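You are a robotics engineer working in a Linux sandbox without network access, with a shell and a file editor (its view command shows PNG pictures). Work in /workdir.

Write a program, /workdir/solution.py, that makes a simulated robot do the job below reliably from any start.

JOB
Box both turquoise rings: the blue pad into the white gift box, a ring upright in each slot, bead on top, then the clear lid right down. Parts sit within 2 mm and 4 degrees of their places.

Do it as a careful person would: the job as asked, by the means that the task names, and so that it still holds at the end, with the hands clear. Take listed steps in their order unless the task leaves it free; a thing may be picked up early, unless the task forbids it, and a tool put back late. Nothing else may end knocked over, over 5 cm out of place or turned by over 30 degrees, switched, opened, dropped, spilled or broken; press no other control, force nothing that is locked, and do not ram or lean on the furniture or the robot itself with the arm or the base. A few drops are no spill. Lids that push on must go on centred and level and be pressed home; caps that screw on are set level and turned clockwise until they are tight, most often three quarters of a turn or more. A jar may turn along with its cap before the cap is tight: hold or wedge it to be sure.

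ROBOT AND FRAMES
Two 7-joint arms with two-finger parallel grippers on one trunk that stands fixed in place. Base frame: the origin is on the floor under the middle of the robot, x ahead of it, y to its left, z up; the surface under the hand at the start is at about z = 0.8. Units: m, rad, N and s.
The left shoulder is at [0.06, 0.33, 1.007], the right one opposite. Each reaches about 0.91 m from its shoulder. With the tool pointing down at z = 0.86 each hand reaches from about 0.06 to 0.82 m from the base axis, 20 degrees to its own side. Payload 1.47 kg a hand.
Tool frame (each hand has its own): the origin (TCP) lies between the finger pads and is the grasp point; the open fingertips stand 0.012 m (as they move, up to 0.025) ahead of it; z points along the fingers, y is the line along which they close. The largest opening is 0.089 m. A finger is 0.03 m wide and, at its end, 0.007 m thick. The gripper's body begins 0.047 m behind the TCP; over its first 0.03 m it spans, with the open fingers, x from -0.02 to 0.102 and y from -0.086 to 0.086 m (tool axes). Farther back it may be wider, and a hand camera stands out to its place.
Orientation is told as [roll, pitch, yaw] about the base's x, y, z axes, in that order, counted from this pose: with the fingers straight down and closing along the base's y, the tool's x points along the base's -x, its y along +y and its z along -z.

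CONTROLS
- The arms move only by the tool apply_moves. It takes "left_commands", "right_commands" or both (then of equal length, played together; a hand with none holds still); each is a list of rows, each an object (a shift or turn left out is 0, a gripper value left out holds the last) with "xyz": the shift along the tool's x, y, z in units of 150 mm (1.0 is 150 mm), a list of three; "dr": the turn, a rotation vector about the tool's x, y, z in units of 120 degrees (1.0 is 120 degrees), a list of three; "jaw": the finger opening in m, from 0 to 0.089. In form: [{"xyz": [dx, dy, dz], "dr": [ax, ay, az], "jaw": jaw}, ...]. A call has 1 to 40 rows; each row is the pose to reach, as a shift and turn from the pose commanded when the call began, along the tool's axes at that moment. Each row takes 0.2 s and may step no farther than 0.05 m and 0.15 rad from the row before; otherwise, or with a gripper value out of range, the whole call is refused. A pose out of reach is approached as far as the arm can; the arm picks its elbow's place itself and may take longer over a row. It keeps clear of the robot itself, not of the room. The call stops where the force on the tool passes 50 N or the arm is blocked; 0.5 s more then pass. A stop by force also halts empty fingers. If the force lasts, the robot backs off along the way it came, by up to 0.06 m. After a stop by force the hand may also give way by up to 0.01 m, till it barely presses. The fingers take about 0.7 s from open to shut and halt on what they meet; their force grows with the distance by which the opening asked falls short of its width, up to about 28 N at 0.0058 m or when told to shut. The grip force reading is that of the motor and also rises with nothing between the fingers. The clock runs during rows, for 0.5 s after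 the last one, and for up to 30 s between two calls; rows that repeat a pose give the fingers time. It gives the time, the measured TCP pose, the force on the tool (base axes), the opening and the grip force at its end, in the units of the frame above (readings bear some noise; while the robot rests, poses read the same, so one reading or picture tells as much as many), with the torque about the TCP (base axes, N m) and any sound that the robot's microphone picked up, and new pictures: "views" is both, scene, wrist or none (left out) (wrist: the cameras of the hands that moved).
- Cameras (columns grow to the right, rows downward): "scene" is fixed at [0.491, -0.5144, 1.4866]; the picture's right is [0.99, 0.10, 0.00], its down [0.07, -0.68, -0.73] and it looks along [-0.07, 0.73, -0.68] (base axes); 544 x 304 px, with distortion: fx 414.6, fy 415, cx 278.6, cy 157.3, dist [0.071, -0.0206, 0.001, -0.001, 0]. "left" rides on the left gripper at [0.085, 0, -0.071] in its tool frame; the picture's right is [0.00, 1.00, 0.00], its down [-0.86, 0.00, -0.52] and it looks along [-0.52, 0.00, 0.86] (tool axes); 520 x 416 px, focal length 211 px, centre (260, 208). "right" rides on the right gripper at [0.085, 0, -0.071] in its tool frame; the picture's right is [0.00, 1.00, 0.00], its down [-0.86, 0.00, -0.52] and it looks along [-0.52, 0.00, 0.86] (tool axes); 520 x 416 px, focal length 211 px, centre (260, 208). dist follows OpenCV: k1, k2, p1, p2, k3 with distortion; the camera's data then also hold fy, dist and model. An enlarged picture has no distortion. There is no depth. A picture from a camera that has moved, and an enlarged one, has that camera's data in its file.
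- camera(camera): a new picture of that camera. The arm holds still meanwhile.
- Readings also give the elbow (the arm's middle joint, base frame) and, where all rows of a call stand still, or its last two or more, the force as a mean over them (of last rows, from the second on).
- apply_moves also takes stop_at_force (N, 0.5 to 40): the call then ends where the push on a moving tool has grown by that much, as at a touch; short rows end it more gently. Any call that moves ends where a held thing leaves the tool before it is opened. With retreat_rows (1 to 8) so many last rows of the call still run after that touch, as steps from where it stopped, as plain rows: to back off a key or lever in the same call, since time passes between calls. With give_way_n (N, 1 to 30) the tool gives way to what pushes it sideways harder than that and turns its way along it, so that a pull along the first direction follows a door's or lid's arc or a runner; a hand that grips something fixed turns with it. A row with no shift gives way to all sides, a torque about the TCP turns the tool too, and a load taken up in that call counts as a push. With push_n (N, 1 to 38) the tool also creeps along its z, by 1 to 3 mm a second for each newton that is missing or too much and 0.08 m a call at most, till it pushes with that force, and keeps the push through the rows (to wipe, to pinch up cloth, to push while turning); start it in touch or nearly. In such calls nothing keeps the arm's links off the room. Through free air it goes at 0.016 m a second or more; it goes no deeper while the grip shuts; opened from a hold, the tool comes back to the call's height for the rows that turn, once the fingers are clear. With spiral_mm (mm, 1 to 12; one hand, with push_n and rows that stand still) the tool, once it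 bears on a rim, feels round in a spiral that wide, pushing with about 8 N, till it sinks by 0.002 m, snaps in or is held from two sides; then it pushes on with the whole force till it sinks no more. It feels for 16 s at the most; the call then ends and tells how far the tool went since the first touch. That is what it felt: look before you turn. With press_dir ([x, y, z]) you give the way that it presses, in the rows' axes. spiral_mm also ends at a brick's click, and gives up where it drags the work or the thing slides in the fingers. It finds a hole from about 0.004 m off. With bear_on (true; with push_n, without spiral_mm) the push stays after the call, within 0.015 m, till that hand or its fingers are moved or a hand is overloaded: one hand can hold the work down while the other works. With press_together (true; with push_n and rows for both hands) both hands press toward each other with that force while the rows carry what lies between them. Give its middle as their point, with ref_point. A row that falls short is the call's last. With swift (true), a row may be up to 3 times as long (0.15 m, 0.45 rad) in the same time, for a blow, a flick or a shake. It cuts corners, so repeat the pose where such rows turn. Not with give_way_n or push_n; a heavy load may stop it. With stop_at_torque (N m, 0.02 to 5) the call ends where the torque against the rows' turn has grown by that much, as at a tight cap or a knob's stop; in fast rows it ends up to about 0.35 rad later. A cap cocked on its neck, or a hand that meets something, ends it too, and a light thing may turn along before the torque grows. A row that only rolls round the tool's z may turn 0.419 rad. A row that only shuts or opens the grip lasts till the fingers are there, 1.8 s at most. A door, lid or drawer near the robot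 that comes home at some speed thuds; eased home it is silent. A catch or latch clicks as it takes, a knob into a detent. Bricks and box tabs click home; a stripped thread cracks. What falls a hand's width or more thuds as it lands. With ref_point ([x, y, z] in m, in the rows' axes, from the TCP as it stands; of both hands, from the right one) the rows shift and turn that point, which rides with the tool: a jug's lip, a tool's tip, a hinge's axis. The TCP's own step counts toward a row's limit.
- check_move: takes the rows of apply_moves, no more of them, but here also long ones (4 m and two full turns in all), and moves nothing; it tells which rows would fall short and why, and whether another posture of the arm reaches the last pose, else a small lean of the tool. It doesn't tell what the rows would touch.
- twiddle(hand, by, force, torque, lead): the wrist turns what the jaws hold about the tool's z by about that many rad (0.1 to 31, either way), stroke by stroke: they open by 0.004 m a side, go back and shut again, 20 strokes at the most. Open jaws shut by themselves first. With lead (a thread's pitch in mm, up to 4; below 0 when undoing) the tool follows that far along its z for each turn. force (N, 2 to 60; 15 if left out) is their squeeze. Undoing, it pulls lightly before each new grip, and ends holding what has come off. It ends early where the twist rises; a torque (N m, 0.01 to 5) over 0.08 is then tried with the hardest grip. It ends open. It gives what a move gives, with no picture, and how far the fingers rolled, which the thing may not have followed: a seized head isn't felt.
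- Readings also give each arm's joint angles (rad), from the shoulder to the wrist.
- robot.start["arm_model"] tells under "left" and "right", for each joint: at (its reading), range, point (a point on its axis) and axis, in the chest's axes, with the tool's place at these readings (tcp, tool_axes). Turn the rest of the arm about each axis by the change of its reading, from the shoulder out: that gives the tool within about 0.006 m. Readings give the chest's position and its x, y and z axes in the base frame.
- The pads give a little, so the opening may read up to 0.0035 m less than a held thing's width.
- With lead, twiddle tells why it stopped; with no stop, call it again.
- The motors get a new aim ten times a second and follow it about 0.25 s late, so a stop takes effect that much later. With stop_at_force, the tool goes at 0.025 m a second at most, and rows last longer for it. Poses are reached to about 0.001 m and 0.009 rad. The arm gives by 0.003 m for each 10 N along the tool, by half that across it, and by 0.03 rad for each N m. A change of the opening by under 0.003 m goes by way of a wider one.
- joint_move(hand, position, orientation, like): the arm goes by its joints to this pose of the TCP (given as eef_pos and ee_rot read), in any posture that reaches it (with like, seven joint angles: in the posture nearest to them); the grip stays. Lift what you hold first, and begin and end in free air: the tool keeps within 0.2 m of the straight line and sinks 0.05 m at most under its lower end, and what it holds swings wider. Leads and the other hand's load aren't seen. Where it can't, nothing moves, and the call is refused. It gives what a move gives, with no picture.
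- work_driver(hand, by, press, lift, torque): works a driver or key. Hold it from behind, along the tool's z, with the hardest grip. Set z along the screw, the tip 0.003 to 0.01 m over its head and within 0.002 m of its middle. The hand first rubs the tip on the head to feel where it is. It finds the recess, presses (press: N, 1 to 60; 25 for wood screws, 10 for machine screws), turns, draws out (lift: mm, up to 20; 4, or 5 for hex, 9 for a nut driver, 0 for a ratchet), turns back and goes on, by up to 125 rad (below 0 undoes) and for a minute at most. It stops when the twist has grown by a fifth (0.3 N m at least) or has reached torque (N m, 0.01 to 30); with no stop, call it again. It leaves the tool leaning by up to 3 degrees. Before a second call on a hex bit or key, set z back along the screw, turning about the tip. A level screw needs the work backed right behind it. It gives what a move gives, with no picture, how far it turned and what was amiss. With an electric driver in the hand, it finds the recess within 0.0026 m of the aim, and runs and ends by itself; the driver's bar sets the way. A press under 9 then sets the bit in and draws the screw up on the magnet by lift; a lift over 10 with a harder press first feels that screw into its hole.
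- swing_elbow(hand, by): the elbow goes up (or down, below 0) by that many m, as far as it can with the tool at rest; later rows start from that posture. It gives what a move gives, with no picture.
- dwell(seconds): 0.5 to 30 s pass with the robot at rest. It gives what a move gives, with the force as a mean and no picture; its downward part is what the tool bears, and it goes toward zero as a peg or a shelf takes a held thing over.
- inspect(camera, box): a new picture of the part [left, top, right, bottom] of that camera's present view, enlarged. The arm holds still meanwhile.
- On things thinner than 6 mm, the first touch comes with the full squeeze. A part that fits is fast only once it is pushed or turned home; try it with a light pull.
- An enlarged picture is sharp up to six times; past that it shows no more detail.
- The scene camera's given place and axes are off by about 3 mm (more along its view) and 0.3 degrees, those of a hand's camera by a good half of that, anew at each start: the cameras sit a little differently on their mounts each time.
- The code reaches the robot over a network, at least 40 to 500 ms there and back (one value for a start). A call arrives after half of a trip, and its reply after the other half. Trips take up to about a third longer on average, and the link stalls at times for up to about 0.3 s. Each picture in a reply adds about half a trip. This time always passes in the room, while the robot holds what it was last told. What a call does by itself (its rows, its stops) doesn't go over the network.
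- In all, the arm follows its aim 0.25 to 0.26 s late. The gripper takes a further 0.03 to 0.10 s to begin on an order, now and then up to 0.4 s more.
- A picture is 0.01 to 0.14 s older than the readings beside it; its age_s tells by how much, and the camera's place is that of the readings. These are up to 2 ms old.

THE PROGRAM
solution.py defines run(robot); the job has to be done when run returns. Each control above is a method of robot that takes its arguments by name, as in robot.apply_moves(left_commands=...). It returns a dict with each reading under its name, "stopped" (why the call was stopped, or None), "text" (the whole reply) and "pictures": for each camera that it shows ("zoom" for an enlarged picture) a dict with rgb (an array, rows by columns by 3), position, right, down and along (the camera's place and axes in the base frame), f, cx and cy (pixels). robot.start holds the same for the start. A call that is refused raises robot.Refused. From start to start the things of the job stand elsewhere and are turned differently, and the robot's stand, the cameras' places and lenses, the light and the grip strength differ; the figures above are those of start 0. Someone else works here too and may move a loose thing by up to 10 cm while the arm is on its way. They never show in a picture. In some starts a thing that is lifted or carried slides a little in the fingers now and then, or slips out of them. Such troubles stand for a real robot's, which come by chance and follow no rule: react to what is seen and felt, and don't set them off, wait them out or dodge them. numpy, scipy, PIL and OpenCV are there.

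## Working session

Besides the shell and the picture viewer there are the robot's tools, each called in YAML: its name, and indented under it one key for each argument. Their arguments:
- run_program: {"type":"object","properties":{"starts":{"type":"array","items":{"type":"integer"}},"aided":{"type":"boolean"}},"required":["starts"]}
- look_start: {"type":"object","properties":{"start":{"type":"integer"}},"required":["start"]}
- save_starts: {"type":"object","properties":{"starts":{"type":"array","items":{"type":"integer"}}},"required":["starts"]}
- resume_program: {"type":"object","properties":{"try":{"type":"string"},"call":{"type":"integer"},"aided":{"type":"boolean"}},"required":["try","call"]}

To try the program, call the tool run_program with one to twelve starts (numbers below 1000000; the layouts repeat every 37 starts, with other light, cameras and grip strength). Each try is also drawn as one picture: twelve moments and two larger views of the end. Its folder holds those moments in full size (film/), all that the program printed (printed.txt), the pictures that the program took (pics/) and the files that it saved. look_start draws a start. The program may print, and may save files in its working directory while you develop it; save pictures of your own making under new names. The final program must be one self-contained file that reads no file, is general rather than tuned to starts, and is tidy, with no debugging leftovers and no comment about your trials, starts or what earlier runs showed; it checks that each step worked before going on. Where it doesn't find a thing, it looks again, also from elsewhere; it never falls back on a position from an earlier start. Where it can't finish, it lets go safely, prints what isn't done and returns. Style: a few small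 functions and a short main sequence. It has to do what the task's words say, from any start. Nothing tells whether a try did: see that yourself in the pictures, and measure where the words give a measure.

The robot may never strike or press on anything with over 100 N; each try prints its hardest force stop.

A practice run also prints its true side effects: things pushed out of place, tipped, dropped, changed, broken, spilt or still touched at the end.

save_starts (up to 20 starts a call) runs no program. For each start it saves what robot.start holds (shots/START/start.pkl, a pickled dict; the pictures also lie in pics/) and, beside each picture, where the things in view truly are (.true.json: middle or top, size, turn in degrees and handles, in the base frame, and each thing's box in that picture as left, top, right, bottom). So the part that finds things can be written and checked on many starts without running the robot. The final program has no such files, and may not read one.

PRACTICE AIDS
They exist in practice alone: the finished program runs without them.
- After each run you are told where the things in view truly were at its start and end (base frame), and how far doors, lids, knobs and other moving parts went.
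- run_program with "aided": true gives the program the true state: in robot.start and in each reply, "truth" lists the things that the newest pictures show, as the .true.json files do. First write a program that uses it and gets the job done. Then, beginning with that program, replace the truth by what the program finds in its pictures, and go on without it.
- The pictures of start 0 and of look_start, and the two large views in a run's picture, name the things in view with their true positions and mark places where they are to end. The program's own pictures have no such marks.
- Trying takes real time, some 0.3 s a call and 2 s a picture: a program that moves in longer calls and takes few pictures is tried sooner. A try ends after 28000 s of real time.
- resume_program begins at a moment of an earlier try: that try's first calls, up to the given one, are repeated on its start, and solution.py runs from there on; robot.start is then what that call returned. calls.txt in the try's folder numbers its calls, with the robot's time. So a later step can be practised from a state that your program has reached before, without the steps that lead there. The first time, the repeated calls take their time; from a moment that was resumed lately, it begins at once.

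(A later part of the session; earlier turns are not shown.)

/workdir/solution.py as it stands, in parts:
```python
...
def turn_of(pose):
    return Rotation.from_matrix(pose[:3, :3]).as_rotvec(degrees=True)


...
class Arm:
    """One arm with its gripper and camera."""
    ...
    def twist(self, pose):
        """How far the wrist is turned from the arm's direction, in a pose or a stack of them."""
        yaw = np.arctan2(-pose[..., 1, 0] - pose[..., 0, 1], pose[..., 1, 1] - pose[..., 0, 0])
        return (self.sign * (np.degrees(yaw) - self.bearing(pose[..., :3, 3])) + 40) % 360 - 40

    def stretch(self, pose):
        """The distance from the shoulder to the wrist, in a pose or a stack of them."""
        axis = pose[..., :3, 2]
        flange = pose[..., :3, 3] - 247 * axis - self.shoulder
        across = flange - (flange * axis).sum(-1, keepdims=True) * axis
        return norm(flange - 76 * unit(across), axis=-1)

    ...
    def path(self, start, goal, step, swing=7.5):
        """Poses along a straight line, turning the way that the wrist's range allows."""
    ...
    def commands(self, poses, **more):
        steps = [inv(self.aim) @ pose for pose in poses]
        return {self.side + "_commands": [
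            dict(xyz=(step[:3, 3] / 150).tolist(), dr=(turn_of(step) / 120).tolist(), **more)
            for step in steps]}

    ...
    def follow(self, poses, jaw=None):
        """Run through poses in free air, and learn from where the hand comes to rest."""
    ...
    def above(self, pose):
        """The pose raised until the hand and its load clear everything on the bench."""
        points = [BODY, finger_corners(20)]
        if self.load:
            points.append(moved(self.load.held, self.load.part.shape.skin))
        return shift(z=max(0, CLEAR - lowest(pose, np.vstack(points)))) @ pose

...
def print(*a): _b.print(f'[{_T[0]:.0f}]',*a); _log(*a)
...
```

```bash
cd /workdir && cat src/d_bench.py src/e_plan.py
```

```text
# ---------------------------------------------------------------- where things are

VANTAGES = [(510, 110, 25), (620, 110, 20), (560, 20, 120), (620, 100, 200)]    # x, |y|, twist
GOOD = 0.6    # the least quality of a fit that is believed


class Part:
    def __init__(self, name, shape):
        self.name, self.shape = name, shape
        self.pose = None       # None while it is lost
        self.sure = False      # measured from close by, and not disturbed since
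        self.placed = False    # last seen in the place that the job has for it

    @property
    def middle(self):
        return moved(self.pose, self.shape.middle)

    def near(self, other, distance):
        known = self.pose is not None and other.pose is not None
        return known and norm((self.middle - other.middle)[:2]) < distance


class Bench:
    """The two arms and what is known of the parts."""

    def __init__(self, robot):
        self.arms = [Arm(robot, side) for side in ("right", "left")]
        self.pad, self.holder = Part("pad", PAD), Part("ring holder", HOLDER)
        self.box, self.lid = Part("box", BOX), Part("lid", LID)
        self.rings = [Part("first ring", RING), Part("second ring", RING)]
        self.parts = [self.pad, self.holder, self.box, self.lid] + self.rings

    def others(self, part):
        return [other for other in self.parts if other is not part and other.pose is not None]

    def covers(self, part):
        return [(other.pose, other.shape.solids) for other in self.others(part)
                if not other.shape.clear]

    def beads(self, but=None):
        return [moved(ring.pose, RING.bead) for ring in self.others(but) if ring.shape is RING]

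    def use(self, arm):
        """Make room for an arm and see that its camera is calibrated."""
        other = self.arms[arm is self.arms[0]]
        if gap(other.pose, other.rest)[0] > 10:
            other.travel(other.rest, WIDE)
        for x, y, twist in VANTAGES:
            if not arm.calibrated:
                arm.travel(arm.facing((x, arm.sign * y, TABLE + 220), twist))
                arm.calibrate()
        return arm

    def close_views(self, part, radius):
        """Views of a part from one side after another, the least hidden first."""
        point = part.middle
        arm = self.use(min(self.arms, key=lambda arm: norm(point - arm.shoulder)
                           + 0.3 * min(norm(point - arm.pose[:3, 3]), 200)))
        solids = [(other.pose, other.shape.solids) for other in self.others(part)]
        skin = moved(part.pose, part.shape.skin)

        def drawback(pose):
            eye = (pose @ arm.mount)[:3, 3]
            unseen = np.any([hidden(moved(inv(at), skin), moved(inv(at), eye), solid)
                             for at, solid in solids] + [skin[:, 2] < 0], axis=0).mean()
            near = sum(gap(pose, done)[1] < 60 for done in used)
            return unseen + near + abs(arm.twist(pose) - arm.twist(arm.pose)) / 1000

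        height = max(CLEAR, point[2] + 25) + 30
        poses, used = [arm.facing((*point[:2], height), twist) for twist in range(20, 291, 45)], []
        while len(used) < 5:
            used.append(poses.pop(int(np.argmin([drawback(pose) for pose in poses]))))
            arm.travel(used[-1], WIDE)
            yield arm.look(point, radius)

    def examine(self, part):
        """Measure a part, and the one that it may sit in, from close by."""
        host = self.pad if part.shape is RING else self.box
        hosted = part is not host and part.near(host, 25)
        views, fit = [], Fit(None, 0.0)
        for view in self.close_views(part, max(part.shape.radius + 8, 38 if hosted else 28)):
            views.append(view)
            if len(views) < 2:
                continue
            if hosted and len(views) == 2:
                self.refit(host, views)
            covers = self.covers(part)
            if part.shape is RING:
                fit = best([fit] + [fit_ring([other, view], part.middle, self.beads(part), covers)
                                    for other in views[:-1]])
            else:
                fit = best([fit, fit_block(part.shape, part.pose, views[-2:], covers, True)])
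            if fit.quality > 0.75 or len(views) > 2 and not 0.35 < fit.quality < GOOD:
                break
        part.sure = fit.quality > GOOD
        part.pose = fit.pose if part.sure else None

    def refit(self, part, views):
        """Correct a block's pose by these views; tells if it was still about there."""
        fit = fit_block(part.shape, part.pose, views, self.covers(part))
        if fit.quality > GOOD:
            part.pose = fit.pose
        return fit.quality > GOOD

    def seek_block(self, part, arm, view):
        """Look for a block in a wide view and check the likely places in enlarged ones."""
        covers, shape, fit = self.covers(part), part.shape, Fit(None, 0.0)
        guesses = search(shape, view, covers)
        if shape is LID and not all(ring.placed for ring in self.rings):
            blocks = [other.middle[:2] for other in self.others(part) if other.shape is not RING]
            guesses = [guess for guess in guesses
                       if all(norm(guess[:2, 3] - block) > 30 for block in blocks)]
        for guess in guesses[:4]:
            if fit.quality < 0.85:
                zoom = arm.look(moved(guess, shape.middle), shape.radius + 15)
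                fit = best([fit, fit_block(shape, guess, [zoom], covers)])
        return fit.pose if fit.quality > GOOD + 0.1 else None

    def seek_rings(self, arm, view):
        """Look for beads in a wide view, and in enlarged parts of it if too few show there."""
        centre = np.mean([part.middle for part in self.others(None)] or [(560, 0, TABLE)], axis=0)
        tiles = [np.array([x, y, TABLE]) for x in (440, 580, 720) for y in (-240, -80, 80, 240)]
        missing, spots = [ring for ring in self.rings if ring.pose is None], []
        for tile in [None] + sorted(tiles, key=lambda tile: norm(tile - centre)):
            if len(spots) < len(missing) and (tile is None or view.shows(tile[None])[0]):
                spots += self.new_beads(view if tile is None else arm.look(tile, 85), spots, centre)
        for spot in sorted(spots, key=lambda spot: norm(spot - centre)):
            for ring in [ring for ring in missing if ring.pose is None][:1]:
                ring.pose = shift(*spot - RING.bead)
                self.examine(ring)

    def new_beads(self, view, spots, centre):
        """Where a view shows bead-like patches near the other parts, apart from the known ones."""
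        found = [view.at_height(middle_of(hull), TABLE + 20) for hull in beads_in(view, TABLE + 20)]
        return [spot for spot in found if norm(spot - centre) < 330 and 320 < spot[0] < 830
                and all(norm(np.cross(bead - view.eye, unit(spot - view.eye))) > 9
                        for bead in self.beads() + spots)]

    def survey(self):
        """Search for every lost part, from one vantage after another."""
        for (x, y, twist), arm in product(VANTAGES, self.arms):
            if all(part.pose is not None for part in self.parts):
                return
            self.use(arm).travel(arm.facing((x, arm.sign * y, TABLE + 220), twist), WIDE)
            view = arm.look()
            for part in self.parts:
                if part.pose is None and part.shape is not RING:
                    part.pose = self.seek_block(part, arm, view)
            self.seek_rings(arm, view)

    def find(self, part):
        """Make sure of a part's pose: look closely where it was seen, else search for it."""
        for _ in range(3):
            if part.pose is None:
                self.survey()
            if part.pose is None:
                break
            if not part.sure:
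                self.examine(part)
            if part.sure:
                return
        raise Trouble(f"the {part.name} cannot be found")


# ---------------------------------------------------------------- grasps and routes

Grasp = namedtuple("Grasp", "hold width cost")    # hold: the tool's pose in the part's frame
Route = namedtuple("Route", "cost arm grasp opening seat")
# A place for a part, in its host's frame: the part goes in by depth and is let go at drop above.
Seat = namedtuple("Seat", "host pose depth drop cost", defaults=(0.0, 0.0, 0.0))


def grasps_at(frame, faces, width, leans, bites, cost=0.0):
    """Grasps of a frame's origin from above; a bite is (depth, offset sideways, cost)."""
    return [Grasp(frame @ turn(z=face) @ turn(y=lean) @ DOWN
                  @ shift(x=side * aside, z=depth - fingertip(width)), width, cost + extra)
            for face, lean, (depth, aside, extra) in product(faces, leans, bites)
            for side in ((1, -1) if aside else (0,))]


def clearance(tool, opening, points):
    """The distance from the fingers to the nearest of these points; below 0 inside."""
    local = moved(inv(tool), points[norm(points - tool[:3, 3], axis=1) < 85])
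    return min(np.maximum(low - local, local - high).max(1).min(initial=20)
               for low, high in finger_solids(opening))


def ring_grasps():
    """The bead by its sides, or by its ends where the band stays free; else the whole ring."""
    bead = shift(*RING.bead)
    grasps = grasps_at(bead, (0, 180), 11, range(-50, 51, 5),
                       [(5, 0, 0), (3.5, 0, 3), (5, 9, 3), (3.5, 9, 6)])
    ends = grasps_at(bead, (90, 270), 15, range(-110, 111, 5), [
        (4.5, 0, 0), (3.5, 0, 3), (4.5, 8, 1), (4, 11, 3), (3.4, 12, 5), (3, 12.5, 9)], 18)
    for skew in (-10, 0, 10):
        ends += grasps_at(bead @ turn(y=skew), (90, 270), 15, range(-40, 41, 10),
                          [(3, 0, 0), (2, 0, 15)], 30 + abs(skew))
    band = np.vstack([RING.band(60)[0] * 1.06 + [0, y, 0] for y in (-1.5, 1.5)])
    grasps += [grasp for grasp in ends if clearance(grasp.hold, 15.4, band) > 0]
    leans = [side * lean for side in (1, -1) for lean in (81, 91, 130, 135, 140, 145, 180)]
    grasps += grasps_at(np.eye(4), (90, 270), 19.6, leans,
                        [(5, 0, 0), (3, 0, 2), (3, 5, 3), (3, 10, 4)], 12)
    for slant, skew in product((81, -81), (-15, 0, 15)):
        grasps += grasps_at(shift(z=2.8) @ turn(x=slant) @ turn(z=skew), (0, 180), 25.5, [0],
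                            [(3.4, 0, 0), (3.4, 10, 2)], 20 + abs(skew))
    return grasps


SQUARE = (0, 90, 180, 270)
GRASPS = {
    PAD: grasps_at(shift(z=PAD.height), SQUARE, 45, range(-24, 25, 4), [(8, 0, 0), (5.5, 0, 4)]),
    LID: grasps_at(shift(z=LID.height), SQUARE, 58, range(-24, 25, 4), [(15, 0, 0), (8, 0, 4)]),
    RING: ring_grasps(),
}
HOLDS = {shape: np.array([grasp.hold for grasp in grasps]) for shape, grasps in GRASPS.items()}


def strain(arm, pose, shape):
    """How awkward each grasp of a part in this pose is for an arm; endless where out of range."""
    tools = pose @ HOLDS[shape]
    twist, lean = arm.twist(tools), np.degrees(np.arccos(np.clip(-tools[:, 2, 2], -1, 1)))
    stretch = np.maximum(arm.stretch(tools), arm.stretch(shift(z=45) @ tools))
    cost = 0.2 * lean + 0.3 * np.maximum(0, stretch - STRETCH + 30) + 0.015 * abs(twist - 100)
    fine = (stretch < STRETCH) & (5 < twist) & (twist < 290) & (lowest(tools, BODY) > CLEAR - 10)
    return np.where(fine, cost, np.inf)


def room(tool, width, points, spares):
    """The cost of the tightness round a grasp, and the finger opening that suits it."""
    if lowest(tool, finger_corners(width)) < TABLE + 0.1 or clearance(tool, width, points) < 0.8:
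        return np.inf, None
    options = [(3 * max(0, 3 - free) + 2 * max(0, 8 - spare), width + spare) for spare in spares
               for free in [clearance(tool, width + spare, points)] if free > 0.8 - 2 * (spare < 4)]
    return min(options, default=(np.inf, None))


def obstacles(bench, part):
    return np.vstack([moved(other.pose, other.shape.skin) for other in bench.others(part)])


def place_of(seat):
    """Where a part is let go, in the base frame."""
    return shift(z=seat.drop) @ (levelled(seat.host.pose) if seat.host else np.eye(4)) @ seat.pose


def routes(bench, part, start, seats):
    """The ways to take a part from a pose to one of these seats, cheapest first."""
    points, grasps, queue = obstacles(bench, part), GRASPS[part.shape], []
    pick = cache(lambda k: room(start @ grasps[k].hold, grasps[k].width, points, (12, 8, 5)))
    for a, arm in enumerate(bench.arms):
        first = strain(arm, start, part.shape)
        for s, seat in enumerate(seats):
            costs = first + strain(arm, place_of(seat), part.shape) + seat.cost
            queue += [(costs[k] + grasps[k].cost, False, a, s, k) for k in np.flatnonzero(costs < np.inf)]
    heapify(queue)
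    while queue:
        cost, whole, a, s, k = heappop(queue)    # whole: the cost includes the fingers' room
        tight, opening = pick(k)
        if whole:
            yield Route(cost, bench.arms[a], grasps[k], opening, seats[s])
        elif opening:
            tight += room(place_of(seats[s]) @ grasps[k].hold, grasps[k].width, points, (8, 3.5))[0]
            if tight < np.inf:
                heappush(queue, (cost + tight, True, a, s, k))


def slots(bench, ring, host, offset, cost=0.0):
    """The seats in the slots of the pad or the holder that no other ring takes."""
    other = bench.rings[ring is bench.rings[0]]
    height = host.shape.height - SLOT_DEPTH + 9.9
    seats = [Seat(host, shift(y=y, z=height) @ turn(z=yaw), SLOT_DEPTH, drop, cost + 3 * drop)
             for y, yaw, drop in product((offset, -offset), (0, 180), (0, 2.5, 5.5))]
    return [seat for seat in seats
            if other.pose is None or norm(other.middle - place_of(seat)[:3, 3]) > 14]


def seats_of(bench, part):
    """The places that the job has for a part; the pad is best turned so that rings go in easily."""
    box = bench.box
    if part.shape is RING:
        return slots(bench, part, bench.pad, PAD_SLOT)
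    if part is bench.lid:
        return [Seat(box, shift(z=BOX_SHOULDER) @ turn(z=yaw), BOX_RIM - BOX_SHOULDER)
                for yaw in SQUARE]
    seats, extras = [], [grasp.cost for grasp in GRASPS[RING]]
    for yaw in SQUARE:
        ring = box.pose @ shift(z=22) @ turn(z=yaw)
        later = min(100, *((strain(arm, ring, RING) + extras).min() for arm in bench.arms))
        seats.append(Seat(box, shift(z=BOX_FLOOR) @ turn(z=yaw), BOX_RIM - BOX_FLOOR, 7, 2 * later))
    return seats


def free_seats(bench, part, goals=()):
    """Seats on bare table amid the parts, best those with an easy way on to a goal."""
    points = obstacles(bench, None)
    x, y, _ = np.median([other.middle for other in bench.others(part)], axis=0)
    spots = np.array(list(product(np.arange(-60, 91, 15) + min(x, 580), np.arange(-120, 121, 15) + y)))
    rooms = np.array([norm(points[:, :2] - spot, axis=1).min() for spot in spots])
    fares = np.minimum(rooms, part.shape.radius + 35) - 0.1 * norm(spots - (540, 0), axis=1)
    spot, rests = shift(*spots[fares.argmax()], TABLE), [np.eye(4)]
    lying = part.shape is RING and tilt(part.pose) > 55
    if part.shape is RING:
        rests = [shift(z=3.5) @ turn(x=slant) for slant in (81, -81)] if lying else [shift(z=9.8)]
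    seats = []
    for yaw, rest in product(range(0, 360, 30), rests):
        pose = spot @ turn(z=yaw) @ rest
        later = next((route.cost for route in routes(bench, part, pose, goals)), 200)
        seats.append(Seat(None, pose, cost=later))
        if lying:    # from the edge of its bead a ring lies down by itself
            edge = shift(z=5.2) @ pose @ turn(x=24 * np.sign(pose[2, 1]))
            seats.append(Seat(None, edge, drop=2, cost=later + 20))
    return seats


def ways(bench, part, seats):
    """Routes to these seats, and after them to places where the part can be taken anew."""
    yield from routes(bench, part, part.pose, seats)
    holder = []
    if part.shape is RING and bench.holder.pose is not None:
        holder = [seat for seat in slots(bench, part, bench.holder, HOLDER_SLOT, 20)
                  if norm(part.middle - place_of(seat)[:3, 3]) > 14]
    yield from routes(bench, part, part.pose, holder)
    yield from routes(bench, part, part.pose, free_seats(bench, part, seats + holder))


def choose(bench, part, seats):
    """The first route that the arm can follow."""
    refused = []
    for route in ways(bench, part, seats):
        ends = [pose @ route.grasp.hold for pose in (part.pose, place_of(route.seat))]
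        if any(arm is route.arm and all(gap(a, b)[1] < 4 and gap(a, b)[0] < 30 for a, b in zip(ends, poses))
               for arm, poses in refused):
            continue
        if bench.use(route.arm).reaches([shift(z=z) @ end for end in ends for z in (45, 0, 45)]):
            return route
        refused.append((route.arm, ends))
    raise Trouble(f"no way to take hold of the {part.name}")
```

```bash
cd /workdir && cat src/b_vision.py; cat dev/sum.sh; cat dev/trace.py
```

```text
# ---------------------------------------------------------------- pictures and fits

def turquoise(rgb):
    red, green, blue = np.moveaxis(rgb, -1, 0)
    return (np.minimum(green, blue) - red) / (green + 20)


CUES = {
    "colour": lambda rgb: rgb,
    "turquoise": lambda rgb: 200 * np.clip(turquoise(rgb), -0.1, 0.3),
    "blue": lambda rgb: np.log((rgb[..., 2] + 10) / (rgb[..., 0] + 10)),
    "dim": lambda rgb: 0.6 * np.log(rgb[..., 2] + 10) - 2 * np.log(rgb[..., 0] + 10),
    "brown": lambda rgb: np.log((rgb[..., 0] + 10) / (rgb[..., 1] + 10)),
}


def sample(image, pixels):
    """The image's values at sub-pixel places, given as rows x columns x 2."""
    return cv2.remap(image, pixels.astype(np.float32), None, cv2.INTER_LINEAR,
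                     borderMode=cv2.BORDER_REPLICATE)


class View:
    """A picture from a hand camera, with the poses of that camera and hand."""

    def __init__(self, picture, camera, tool, opening):
        self.rgb = cv2.GaussianBlur(picture["rgb"].astype(np.float32), (0, 0), 0.9)
        self.camera, self.tool, self.opening = camera, tool, opening
        self.eye, self.focal = camera[:3, 3], picture["f"]
        self.centre = np.array([picture["cx"], picture["cy"]]) - 0.5
        self.covers = [(tool, finger_solids(opening) + [cuboid(22, 50, (-130, -40))])]
        self.cues = {}

    def cue(self, name):
        if name not in self.cues:
            self.cues[name] = CUES[name](self.rgb)
        return self.cues[name]

    def project(self, points):
        local = (points - self.eye) @ self.camera[:3, :3]
        return local[..., :2] / local[..., 2:] * self.focal + self.centre

    def ray(self, pixel):
        return unit(self.camera[:3, :3] @ np.r_[(pixel - self.centre) / self.focal, 1])

    def at_height(self, pixel, z):
        ray = self.ray(pixel)
        return self.eye + ray * (z - self.eye[2]) / ray[2]

    def scale(self, point):
        """Pixels per mm at a point."""
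        return self.focal / ((point - self.eye) @ self.camera[:3, 2])

    def normals(self, points, directions):
        along = unit(self.project(points + 0.1 * directions) - self.project(points))
        return np.stack([-along[..., 1], along[..., 0]], -1)

    def shows(self, points, covers=()):
        """Which points lie in the picture with nothing known in front of them."""
        pixels = self.project(points)
        seen = ((pixels > 3) & (pixels < np.array(self.rgb.shape[1::-1]) - 4)).all(1)
        seen &= (points - self.eye) @ self.camera[:3, 2] > 0
        for pose, solids in covers:
            back = inv(pose)
            seen &= ~hidden(moved(back, points), moved(back, self.eye), solids)
        return seen

    def edges(self, cue, pixels, normals, reach):
        """Offsets along the normals to the best edges within reach, and their strengths."""
        steps = np.arange(-reach - 1, reach + 1.01, 0.5)
        line = pixels[:, None] + steps[:, None] * normals[:, None]
        aside = 2 * normals[:, None, ::-1] * [1, -1]
        profile = sum(np.atleast_3d(sample(self.cue(cue), line + k * aside)) for k in (-1, 0, 1))
        slope, steps = norm(profile[:, 2:] - profile[:, :-2], axis=2) / 3, steps[1:-1]
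        before, at, after = slope[:, :-2], slope[:, 1:-1], slope[:, 2:]
        peaks = at * (at >= before) * (at >= after)
        best = np.argmax(peaks * np.exp(-(steps[1:-1] / reach) ** 2), 1)
        before, at, after, peak = (a[np.arange(len(best)), best]
                                   for a in (before, at, after, peaks))
        fine = 0.25 * (before - after) / np.minimum(before - 2 * at + after, -1e-6)
        return steps[1:-1][best] + np.clip(fine, -0.5, 0.5), peak


Fit = namedtuple("Fit", "pose quality")    # quality: the share of the outline that lies on edges
WIDE_REACHES = (5, 3, 1.5, 0.7, 0.5)


def best(fits):
    return max(fits, key=lambda fit: fit.quality, default=Fit(None, 0.0))


def edge_errors(shape, pose, view, covers, reach):
    """Per outline point: mm to the nearest edge, its weight, and its change with the pose."""
    scale, rows = view.scale(pose[:3, 3]), []
    for cue, local, directions in shape.outline(moved(inv(pose), view.eye), view):
        seen = view.shows(moved(pose, local), view.covers + covers)
        if not seen.any():
            continue
        local, points = local[seen], moved(pose, local[seen])
        pixels = view.project(points)
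        normals = view.normals(points, directions[seen] @ pose[:3, :3].T)
        offsets, strengths = view.edges(cue, pixels, normals, max(2.0, reach * scale))
        by_shift = np.stack([((view.project(points + 0.01 * axis) - pixels) * normals).sum(1)
                             for axis in pose[:3, :3].T], 1) / (0.01 * scale)
        by_turn = np.radians(np.cross(local, by_shift))
        rows.append(np.c_[offsets / scale, np.clip(strengths / 3 - 0.3, 0, 1), by_shift, by_turn])
    return np.vstack(rows or [np.zeros((0, 8))])


def refine(shape, guess, views, spread, covers=(), reaches=(1.5, 1.0, 0.7, 0.5, 0.5)):
    """The pose near a guess that lays the outline on the pictures' edges.

    spread tells how far the guess may be off along and about its own x, y and z.
    """
    pose, trust = guess, np.diag(0.3 / np.square(spread))
    for reach in np.repeat(reaches, 2):
        rows = np.vstack([edge_errors(shape, pose, view, list(covers), reach) for view in views])
        if len(rows) < 15:
            return Fit(guess, 0.0)
        errors, weights, slopes = rows[:, 0], rows[:, 1], rows[:, 2:]
        weighted = slopes.T * weights / (1 + (3 * errors / reach) ** 2)
        drift = inv(guess) @ pose
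        pull = weighted @ errors - trust @ np.r_[drift[:3, 3], turn_of(drift)]
        step = np.linalg.solve(weighted @ slopes + trust, pull)
        pose = pose @ shift(*step[:3]) @ turn(*step[3:])
    return Fit(pose, np.mean((weights > 0.2) & (np.abs(errors) < 0.35)))


def silhouette(shape, pose, view):
    """Points round a block's outer contour in a view, and their directions."""
    points = moved(pose, shape.corners)
    hull = points[cv2.convexHull(view.project(points).astype(np.float32), returnPoints=False)[:, 0]]
    return along_lines(list(zip(hull, np.roll(hull, -1, 0))), 4.0)


def scan(shape, view, guess, radius, covers=(), step=1.0):
    """The level pose near the guess at which a block's contour best shows its colour cue."""
    width = step * view.scale(guess[:3, 3])
    cue = cv2.GaussianBlur(view.cue(shape.cue), (0, 0), 0.5 * width)
    grid = np.arange(-radius, radius + 0.1, step)
    offsets = np.array(list(product(grid, grid, [0.0])))
    fits = [Fit(guess, -1.0)]
    for yaw in np.arange(0, 90 if np.ptp(shape.half) == 0 else 180, 3.0 * step):
        pose = levelled(guess) @ turn(z=yaw)
        points, directions = silhouette(shape, pose, view)
        seen = view.shows(points, view.covers + list(covers))
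        if seen.mean() < 0.4:
            continue
        inward = width * view.normals(points[seen], directions[seen])
        pixels = view.project(points[seen] + offsets[:, None])
        rise = sample(cue, pixels + inward) - sample(cue, pixels - inward)
        scores = (rise / (np.abs(rise) + 0.08)).mean(1)
        fits.append(Fit(shift(*offsets[scores.argmax()]) @ pose, scores.max()))
    return best(fits)


def search(shape, view, covers):
    """The likeliest poses of a block anywhere in a view, best first."""
    x, y = np.meshgrid(np.arange(320, 850, 4.0), np.arange(-450, 451, 4.0))
    grid = np.dstack([x, y, np.full_like(x, TABLE + shape.middle[2])])
    seen = view.shows(grid.reshape(-1, 3), view.covers + covers).reshape(x.shape)
    cue = sample(view.cue(shape.cue), view.project(grid))
    cue = np.where(seen, np.clip(cue - np.median(cue[seen]), 0, 0.4), 0).astype(np.float32)
    bump = cv2.GaussianBlur(cue, (0, 0), 3) - cv2.GaussianBlur(cue, (0, 0), 7)
    peaks = (bump == cv2.dilate(bump, np.ones((9, 9)))) & (bump > 0.01)
    spots = grid[peaks][np.argsort(-bump[peaks])[:20]]
    fits = [scan(shape, view, shift(*spot[:2], TABLE), 18, covers, step=3.0) for spot in spots]
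    return [pose for pose, score in sorted(fits, key=lambda fit: -fit.quality) if score > 0.25]


def scattered(shape, guess, count, distance, angle):
    """Poses strewn round a guess."""
    draws = np.random.default_rng(0).uniform(-1, 1, (count, 6))
    return [guess @ shift(*shape.middle + distance * draw[:3]) @ turn(*angle * draw[3:])
            @ shift(*-shape.middle) for draw in draws]


def fit_block(shape, guess, views, covers, tilted=False):
    """A block's pose within some 15 mm of a guess; the slots tell how a pad is turned."""
    spread, feet = (2, 2, 2, 2, 2, 3), [TABLE + 0.3, TABLE + 0.3 + (shape.raised or 0)]
    if not shape.raised:
        spread, feet = (2, 2, 0.1, 0.1, 0.1, 3), feet[:1]
        guess = shift(*guess[:2, 3], feet[0]) @ turn(z=heading(guess))
    fit = refine(shape, guess, views, spread, covers)
    for foot in feet:
        if fit.quality < 0.9:
            level = scan(shape, views[-1], shift(z=foot - guess[2, 3]) @ guess, 15, covers).pose
            starts = [level] + [shift(*step, 0) @ level for step in product((-1.2, 1.2), repeat=2)]
            if shape is PAD:
                starts.append(level @ turn(z=90))
            fit = best([fit] + [refine(shape, start, views, spread, covers) for start in starts])
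    if fit.quality < 0.65 and shape.raised and tilted:
        fit = best([fit] + [refine(shape, start, views, (5, 5, 5, 8, 8, 8), covers, WIDE_REACHES)
                            for start in scattered(shape, guess, 24, 6, 15)])
    if shape is PAD:
        fit = best([fit, refine(shape, fit.pose @ turn(z=90), views, spread, covers)])
    return Fit(shape.turned_like(fit.pose, guess), fit.quality)


def beads_in(view, height):
    """The contours of the turquoise patches that have a bead's size at about this height."""
    _, green, blue = np.moveaxis(view.rgb, -1, 0)
    mask = ((turquoise(view.rgb) > 0.1) & (green > 45) & (green > 0.75 * blue)).astype(np.uint8)
    wire = 1 + 2 * int(1.75 * view.focal / (view.eye[2] - height))    # a band may cross the bead
    mask = cv2.morphologyEx(mask, cv2.MORPH_CLOSE, np.ones((wire, wire)))
    contours, _ = cv2.findContours(mask, cv2.RETR_EXTERNAL, cv2.CHAIN_APPROX_NONE)
    hulls = [cv2.convexHull(contour)[:, 0].astype(np.float32) for contour in contours]
    sizes = [(cv2.contourArea(hull) + len(hull)) / view.scale(view.at_height(hull[0], height)) ** 2
             for hull in hulls]
    return [hull for hull, size in zip(hulls, sizes) if 25 < size < 300 and len(hull) > 2]


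def middle_of(contour):
    moments = cv2.moments(contour)
    return np.array([moments["m10"], moments["m01"]]) / moments["m00"]


def meeting_point(views, pixels):
    """The point nearest to the rays through these pixels, and its largest miss."""
    sides = [np.eye(3) - np.outer(view.ray(pixel), view.ray(pixel))
             for view, pixel in zip(views, pixels)]
    point = np.linalg.solve(sum(sides), sum(side @ view.eye for side, view in zip(sides, views)))
    return point, max(norm(side @ (point - view.eye)) for side, view in zip(sides, views))


def ring_turns(slants, step=7.0):
    """Evenly spread orientations of a ring within a range of slants from upright."""
    angles = [(around, slant, spin - around)
              for slant in np.arange(*slants, step)
              for around in np.linspace(0, 360, 1 + int(360 / step * np.sin(np.radians(slant))),
                                        endpoint=False)
              for spin in np.arange(0, 180, step)]
    return Rotation.from_euler("ZYZ", angles, degrees=True).as_matrix()


def ring_scores(view, contour, bead, turns):
    """How well each orientation about the bead explains the band's lines and the bead's shape."""
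    scale = view.scale(bead)
    dx, dy = (cv2.Sobel(view.rgb, cv2.CV_32F, *order) / 8 for order in ((1, 0), (0, 1)))
    grain = np.dstack([(dx * dx - dy * dy).sum(2), 2 * (dx * dy).sum(2)])
    grain = grain / (norm(grain, axis=2, keepdims=True) + 25)
    grain = cv2.GaussianBlur(grain, (0, 0), 0.7 * scale)
    cv2.fillConvexPoly(grain, contour.astype(np.int32), (0, 0))
    line, directions = RING.band(20)
    points = bead + (line - RING.bead) @ turns.transpose(0, 2, 1)
    x, y = np.moveaxis(view.normals(points, directions @ turns.transpose(0, 2, 1)), -1, 0)
    band = (sample(grain, view.project(points)) * np.stack([x * x - y * y, 2 * x * y], -1)).sum(2)
    sight, misfit = unit(bead - view.eye), 0.0
    rim = np.array([view.ray(pixel) for pixel in contour]) * norm(bead - view.eye)
    for angle in np.radians(np.arange(0, 180, 30)):
        across = unit(np.cross(sight, view.camera[:3, :2] @ [np.cos(angle), np.sin(angle)]))
        local = across @ turns
        width = 2 * (support(local, RING.bead_half, RING.bead_power) * local).sum(1)
        misfit = misfit + np.abs(width - np.ptp(rim @ across)) / 6
    return band.mean(1) - 0.12 * misfit


def locate_bead(views, near, taken):
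    """The bead nearest to a point, apart from those taken, and its contours in two views."""
    finds = []
    for contours in product(*(beads_in(view, near[2]) for view in views)):
        bead, miss = meeting_point(views, [middle_of(contour) for contour in contours])
        if miss < 2 and TABLE < bead[2] < TABLE + 65 and all(norm(bead - t) > 8 for t in taken):
            finds.append((bead, contours))
    return min(finds, key=lambda find: norm(find[0] - near), default=(None, None))


def at_rest(fit, views, covers):
    """The ring set exactly as it rests by itself on a level face, if the pictures agree."""
    for up in (0, 0, 1), (0, 0.988, 0.156), (0, -0.988, 0.156), (0, 0, -1):
        swing = np.degrees(np.cross(up, fit.pose[2, :3]))
        if fit.pose[2, :3] @ up > 0 and norm(swing) < 15:
            guess = fit.pose @ shift(*RING.bead) @ turn(*swing) @ shift(*-RING.bead)
            rested = refine(RING, guess, views, (1, 1, 1, *0.05 + 3 * np.round(np.abs(up))), covers)
            if rested.quality > fit.quality - 0.08:
                return rested
    return fit


def fit_ring(views, near, taken, covers):
    """A ring's whole pose from views of it from two sides."""
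    bead, contours = locate_bead(views, near, taken)
    if bead is None:
        return Fit(None, 0.0)
    fits = []
    for slants, count in ((0, 106), 5), ((131, 181), 2):
        turns = ring_turns(slants)
        sink = RING.bead[2] * turns[:, 2, 2] + RING.band_radius * norm(turns[:, 2, ::2], axis=1)
        turns = turns[bead[2] - sink > TABLE - 4]
        scores = sum(ring_scores(view, contour, bead, turns) for view, contour in zip(views, contours))
        for _ in range(count):
            guess = shift(*bead)
            guess[:3, :3] = turns[scores.argmax()]
            fits.append(refine(RING, guess @ shift(*-RING.bead), views, (2, 2, 2, 6, 6, 6), covers))
            alike = (turns[:, :, 2] @ guess[:3, 2] > 0.98) & (abs(turns[:, :, 0] @ guess[:3, 0]) > 0.97)
            scores = np.where(alike, -np.inf, scores)
    return at_rest(best(fits), views, covers)
#!/bin/sh
# short story of runs
for d in "$@"; do echo "== $d"; grep -e Trouble -e STOP -e ROUTE -e 'NOT SEATED' -e boxed -e "Not in" -e ' stop$' -e unreach $d/trace.txt | sed -e "s/ F \[.*//; s/'//g; s/ [0-9.]*s$//" | cut -c1-140; done


# ---- development tracing
import time as _time
_T=[0.0]
import builtins as _b
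def _log(*a):
    with open('trace.txt','a') as f: _b.print(f'[{_T[0]:.0f}]',*a,file=f)
def print(*a): _b.print(f'[{_T[0]:.0f}]',*a); _log(*a)
def _wrap(owner,name,after):
    f=owner[name] if isinstance(owner,dict) else getattr(owner,name)
    def g(*a,**k):
        t=_time.process_time(); r=f(*a,**k); after(r,_time.process_time()-t,*a,**k); return r
    if isinstance(owner,dict): owner[name]=g
    else: setattr(owner,name,g)
G=globals(); NAMES={PAD:'pad',BOX:'box',LID:'lid',HOLDER:'holder',RING:'ring'}
def _ang(arm,q): return "(tw%d ln%d st%d)"%(arm.twist(q),180-tilt(q),arm.stretch(q))
_last=[None]; _LOG=[]
def _read(r,dt,arm,reply): _T[0]=reply.get('t',_T[0])
_wrap(Arm,'read',_read)
_wrap(Arm,'look',lambda r,dt,*a,**k:_last.__setitem__(0,r))
_wrap(Arm,'calibrate',lambda r,dt,arm:_log('cal',arm.side,arm.calibrated,arm.mount[:3,3]))
def _play(r,dt,arm,poses,jaw=None,**o):
    if r and 'stop_at_force' not in o: _log('  STOP',r,arm.opening,desc(arm.pose@DOWN))
_wrap(Arm,'play',_play)
_wrap(Arm,'feel',lambda r,dt,arm,goal,*a,**k:_log('   feel',(arm.pose-goal)[:3,3],'F',arm.force,'stop' if arm.aim is arm.pose else ''))
_wrap(Arm,'settle',lambda r,dt,arm,goal,*a,**k:_log('   settle',(arm.pose-goal)[:3,3],round(gap(arm.pose,goal)[1],2)))
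_wrap(Arm,'reaches',lambda r,dt,arm,p:r or _log('  unreachable',arm.side,[_ang(arm,q) for q in p[1::3]]))
def _fb(r,dt,shape,guess,views,covers,*a):
    _log('  fit',NAMES[shape],desc(r.pose),'q',round(r.quality,2),len(views),f'{dt:.1f}s'); show(NAMES[shape],views[-1],shape,r.pose,covers)
_wrap(G,'fit_block',_fb)
def _fr(r,dt,views,near,taken,covers):
    _log('  fit ring',r.pose is not None and desc(r.pose),r.pose is not None and moved(r.pose,RING.bead),'q',round(r.quality,2),f'{dt:.1f}s')
    for v in views: show('ring',v,RING,r.pose if r.pose is not None else shift(*near),covers)
_wrap(G,'fit_ring',_fr)
def _ch(r,dt,bench,part,seats):
    ends=[p@r.grasp.hold for p in(part.pose,place_of(r.seat))]
    _log('ROUTE',part.name,r.arm.side,'to',r.seat.host and r.seat.host.name,'cost',round(r.cost,1),'w',r.grasp.width,'gc',r.grasp.cost,'open',r.opening,[_ang(r.arm,q) for q in ends],f'{dt:.1f}s')
_wrap(G,'choose',_ch)
def _cp(r,dt,bench,arm,part):
    if part.shape is RING: show('hover',_last[0],RING,part.pose)
_wrap(G,'check_place',_cp)
_wrap(G,'take',lambda r,dt,bench,part,route:_log(' took',part.name,route.arm.opening))
_cl=check_load
def check_load(arm):
    part,held=arm.load[:2]
    try: _cl(arm)
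    finally:
        q=refine(part.shape,part.pose,[_last[0]],(.01,)*6).quality
        _log('  in hand',rel(inv(held)@arm.load[1]),'q',round(q,2),'open',arm.opening); show('held',_last[0],part.shape,part.pose)
def _se(r,dt,bench,part):
    p=RING.bead if part.shape is RING else np.zeros(3)
    st=min([inv(levelled(s.host.pose)@s.pose)@part.pose for s in seats_of(bench,part)],key=lambda s:norm(s[:3,3])+norm(turn_of(s)))
    if norm(st[:3,3])<25: _log('SEATED' if r else 'NOT SEATED',part.name,moved(st,p)-p,turn_of(st))
_wrap(G,'seated',_se)
_run=run
def run(robot):
    import traceback
    for side in('left','right'):
        if side not in robot.start.get('pictures',{}): robot.start.setdefault('pictures',{})[side]=robot.camera(camera=side)['pictures'][side]
    try: _run(robot)
    except Exception: traceback.print_exc(file=__import__('sys').stdout)
```

```bash
cd /workdir && dev/sum.sh runs/016_start7; tail -n 60 runs/016_start7/trace.txt | cut -c1-260
```

```text
== runs/016_start7
[56] ROUTE pad left to box cost 0.4 w 45 gc 0.0 open 53 [(tw105 ln0 st469), (tw105 ln0 st552)]
[97] ROUTE first ring left to pad cost 0.7 w 11 gc 0.0 open 19 [(tw60 ln0 st567), (tw105 ln0 st564)]
[134]    feel [-1.05 -0.51  2.  ]
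[141] ROUTE second ring left to pad cost 19.2 w 11 gc 0.0 open 19 [(tw172 ln0 st428), (tw105 ln0 st544)]
[181]    feel [ 0.39 -0.06  1.21]
[189] NOT SEATED first ring [0.35 0.48 0.37] [ 0.02 -0.    7.1 ]
[189] ROUTE first ring left to pad cost 21.4 w 15 gc 19 open 23 [(tw22 ln0 st571), (tw15 ln0 st572)]
[251] ROUTE lid right to box cost 2.8 w 58 gc 0.0 open 66 [(tw145 ln3 st447), (tw135 ln3 st585)]
[278]    feel [-0.1  -0.35  1.29]
[287] Trouble: the right hand did not get where it was sent
[291] Trouble: the right hand did not get where it was sent
[294] Trouble: the right hand did not get where it was sent
[297] Trouble: the right hand did not get where it was sent
[302] Not in place: lid
[97] ROUTE first ring left to pad cost 0.7 w 11 gc 0.0 open 19 ['(tw60 ln0 st567)', '(tw105 ln0 st564)'] 0.1s
[106]    feel [-0.98  0.37  0.71] F [-0.1  0.9  0.2] 
[108]    feel [-0.58 -0.33  0.61] F [ 0.2 -0.1 -1.1] 
[119]    settle [0.42 0.17 0.11] 0.55
[121]  took first ring 10.6
[125]   in hand [-0.04 -0.01 -0.01] [ 0.06 -0.01 -0.09] q 0.9 open 10.6
[125]   fit pad [612.79  43.31 804.29] yaw 78.2 tilt 0.1 q 1.0 1 0.1s
[130]    feel [ 0.25 -0.01 -0.3 ] F [0.7 0.  0.6] 
[130]    settle [ 0.25 -0.01 -0.3 ] 0.32
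[134]    feel [-1.05 -0.51  2.  ] F [-0.7 -0.2  0.4] stop
[141]   fit pad [611.95  43.07 803.99] yaw 78.2 tilt 0.4 q 0.94 2 0.2s
[141]   fit ring [621.82  41.16 822.89] yaw 84.2 tilt 0.0 [621.82  41.16 835.69] q 0.94 2.0s
[141] SEATED first ring [0.14 0.41 0.59] [-0.   -0.    5.93]
[141] ROUTE second ring left to pad cost 19.2 w 11 gc 0.0 open 19 ['(tw172 ln0 st428)', '(tw105 ln0 st544)'] 1.9s
[155]    feel [ 1.06 -1.6  -0.17] F [0.4 0.2 0.2] 
[157]    feel [ 0.26 -1.2  -0.47] F [0.7 0.  0.7] 
[162]    settle [-0.04 -0.4   0.73] 0.16
[164]  took second ring 11.299999999999999
[168]   in hand [-0.45 -0.09 -0.4 ] [-0.01 -0.08 -0.04] q 0.88 open 11.299999999999999
[168]   fit pad [611.71  42.73 804.56] yaw 78.2 tilt 0.1 q 0.99 1 0.1s
[172]    feel [-1.01  0.74 -0.79] F [-0.5 -0.6  0. ] 
[177]    settle [ 0.09  0.34 -0.79] 0.18
[181]    feel [ 0.39 -0.06  1.21] F [-0.1  0.3  1.2] stop
[189]   fit pad [612.    42.64 804.29] yaw 78.3 tilt 0.1 q 0.93 2 0.2s
[189]   fit ring [621.83  40.95 822.96] yaw 85.4 tilt 0.0 [621.83  40.94 835.76] q 0.85 1.9s
[189] NOT SEATED first ring [0.35 0.48 0.37] [ 0.02 -0.    7.1 ]
[189] ROUTE first ring left to pad cost 21.4 w 15 gc 19 open 23 ['(tw22 ln0 st571)', '(tw15 ln0 st572)'] 0.6s
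[202]    feel [-0.43  0.06  0.28] F [ 0.2  0.6 -0.5] 
[204]    feel [-0.63  0.06 -0.32] F [ 0.2  1.2 -0.2] 
[207]    settle [-0.33 -0.04  0.18] 0.15
[208]  took first ring 15.2
[211]   in hand [-0.28 -1.59 -2.27] [ 0.17  1.22 -2.51] q 0.84 open 15.2
[211]   fit pad [611.33  43.03 804.75] yaw 78.5 tilt 0.5 q 0.92 1 0.1s
[216]    feel [-0.09 -0.35 -0.29] F [ 0.7  0.2 -0.3] 
[218]    settle [-0.19 -0.25  0.21] 0.22
[221]    feel [-0.29 -0.05 -0.39] F [-1.  -0.4  0.6] 
[229]   fit pad [610.14  43.97 803.82] yaw 76.2 tilt 0.7 q 0.89 2 1.7s
[229]   fit ring [620.01  41.86 822.53] yaw 75.8 tilt 0.0 [620.02  41.86 835.33] q 0.91 1.9s
[229] SEATED first ring [0.3  0.35 0.41] [ 0.    0.   -0.44]
[238]   fit pad [610.03  43.6  804.16] yaw 76.4 tilt 0.4 q 0.9 2 0.2s
[238]   fit ring [600.07  45.62 822.49] yaw 75.6 tilt 0.0 [600.07  45.62 835.29] q 0.95 1.9s
[238] SEATED second ring [-0.38 -0.3   0.03] [-0.    0.   -0.78]
[251]   fit lid [ 563.83 -164.47  799.6 ] yaw 53.2 tilt 0.3 q 0.88 2 2.0s
[251] ROUTE lid right to box cost 2.8 w 58 gc 0.0 open 66 ['(tw145 ln3 st447)', '(tw135 ln3 st585)'] 0.0s
[255]   fit lid [ 563.73 -164.87  799.21] yaw 53.3 tilt 0.6 q 0.94 1 0.0s
[259]    feel [ 0.24 -0.77 -0.43] F [-0.2 -0.2  0. ] 
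[261]    feel [0.74 0.43 0.17] F [-0.5  0.1  0.5] 
[263]    settle [0.54 0.53 0.07] 0.27
[265]  took lid 58.1
[269]   in hand [0.27 0.09 0.2 ] [ 0.13 -0.03  0.14] q 0.94 open 58.1
[269]   fit box [609.91  43.44 800.32] yaw 77.0 tilt 0.0 q 0.88 1 0.7s
[274]    feel [ 0.   -0.05 -0.81] F [0.  0.5 0.7] 
[274]    settle [ 0.   -0.05 -0.81] 0.36
[278]    feel [-0.1  -0.35  1.29] F [-0.7 -0.2  0.5] stop
[280]    feel [0.3 0.5 4.8] F [-1.4 -2.4  7.3] 
[287] Trouble: the right hand did not get where it was sent
[291] Trouble: the right hand did not get where it was sent
[294] Trouble: the right hand did not get where it was sent
[297] Trouble: the right hand did not get where it was sent
[302] Not in place: lid
```

```bash
cd /workdir && ls runs/016_start7 | grep -v '^ov'; tail -n 40 runs/016_start7/calls.txt | cut -c1-420
```

```text
calls.txt
film
film.png
pics
printed.txt
solution.py
trace.txt
149 246.8 s apply_moves
150 246.9 s inspect
151 250.6 s apply_moves
152 250.6 s inspect
153 252.8 s check_move
154 254.9 s apply_moves
155 255.0 s inspect
156 256.2 s apply_moves
157 259.4 s apply_moves
158 261.2 s apply_moves
159 262.6 s apply_moves
160 264.6 s apply_moves
161 266.6 s apply_moves
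162 269.2 s apply_moves
163 269.2 s inspect
164 269.4 s inspect
165 271.4 s apply_moves
166 274.3 s apply_moves
167 278.2 s apply_moves
168 280.2 s apply_moves
169 281.9 s apply_moves
170 283.9 s apply_moves
171 285.1 s apply_moves
172 285.9 s apply_moves
173 286.6 s apply_moves
174 287.4 s apply_moves
175 288.4 s apply_moves
176 289.2 s apply_moves
177 289.9 s apply_moves
178 290.7 s apply_moves
179 291.5 s apply_moves
180 292.3 s apply_moves
181 293.0 s apply_moves
182 293.8 s apply_moves
183 294.6 s apply_moves
184 295.4 s apply_moves
185 296.1 s apply_moves
186 296.9 s apply_moves
187 301.1 s apply_moves
188 302.3 s apply_moves
```

View /workdir/runs/016_start7/film.png

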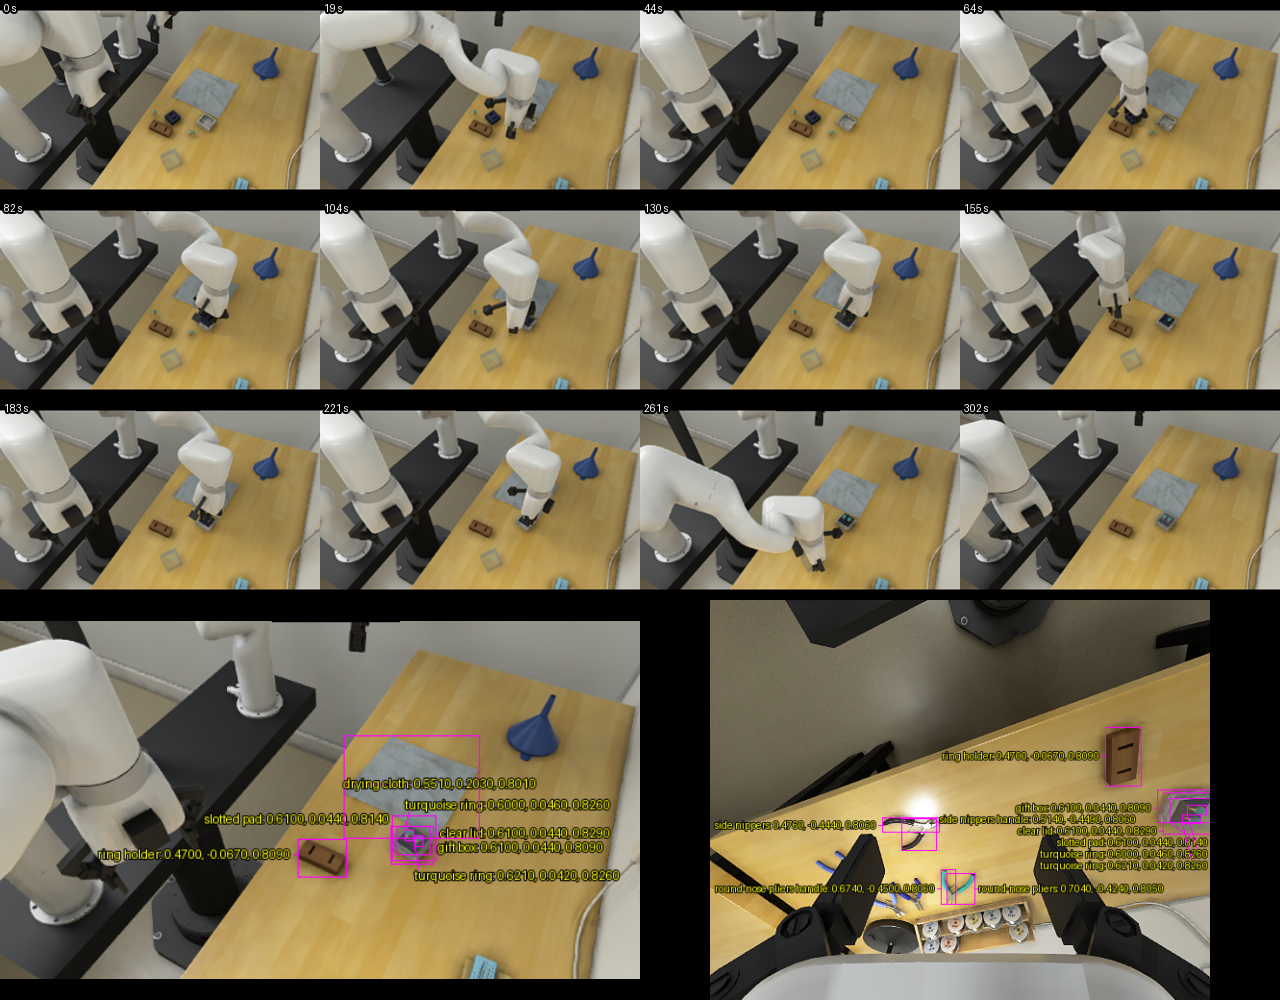

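```bash
cd /workdir && cp solution.py view/sol_keep.py && cat src/*.py > solution.py && cat >> solution.py <<'E'

def run(robot):
    np.set_printoptions(precision=2, suppress=True)
    for side in('left','right'):
        if side not in robot.start.get('pictures',{}): robot.start.setdefault('pictures',{})[side]=robot.camera(camera=side)['pictures'][side]
    print(robot.start['text'][:1500])
    arm=Arm(robot,'right')
    am=robot.apply_moves
    def f(**k):
        r=am(**k); print(r['text'][:900].replace('\n',' | ')); return r
    robot.apply_moves=f
    goal=arm.above(arm.aim); print('goal',goal[:3,3], arm.stretch(goal), arm.twist(goal))
    print(robot.check_move(**arm.commands([goal]))['text'])
    for _ in range(3):
        arm.follow(arm.path(arm.aim,goal,6)); print('miss',(arm.pose-goal)[:3,3],turn_of(inv(goal)@arm.pose))
E
```

```text
(no output)
```

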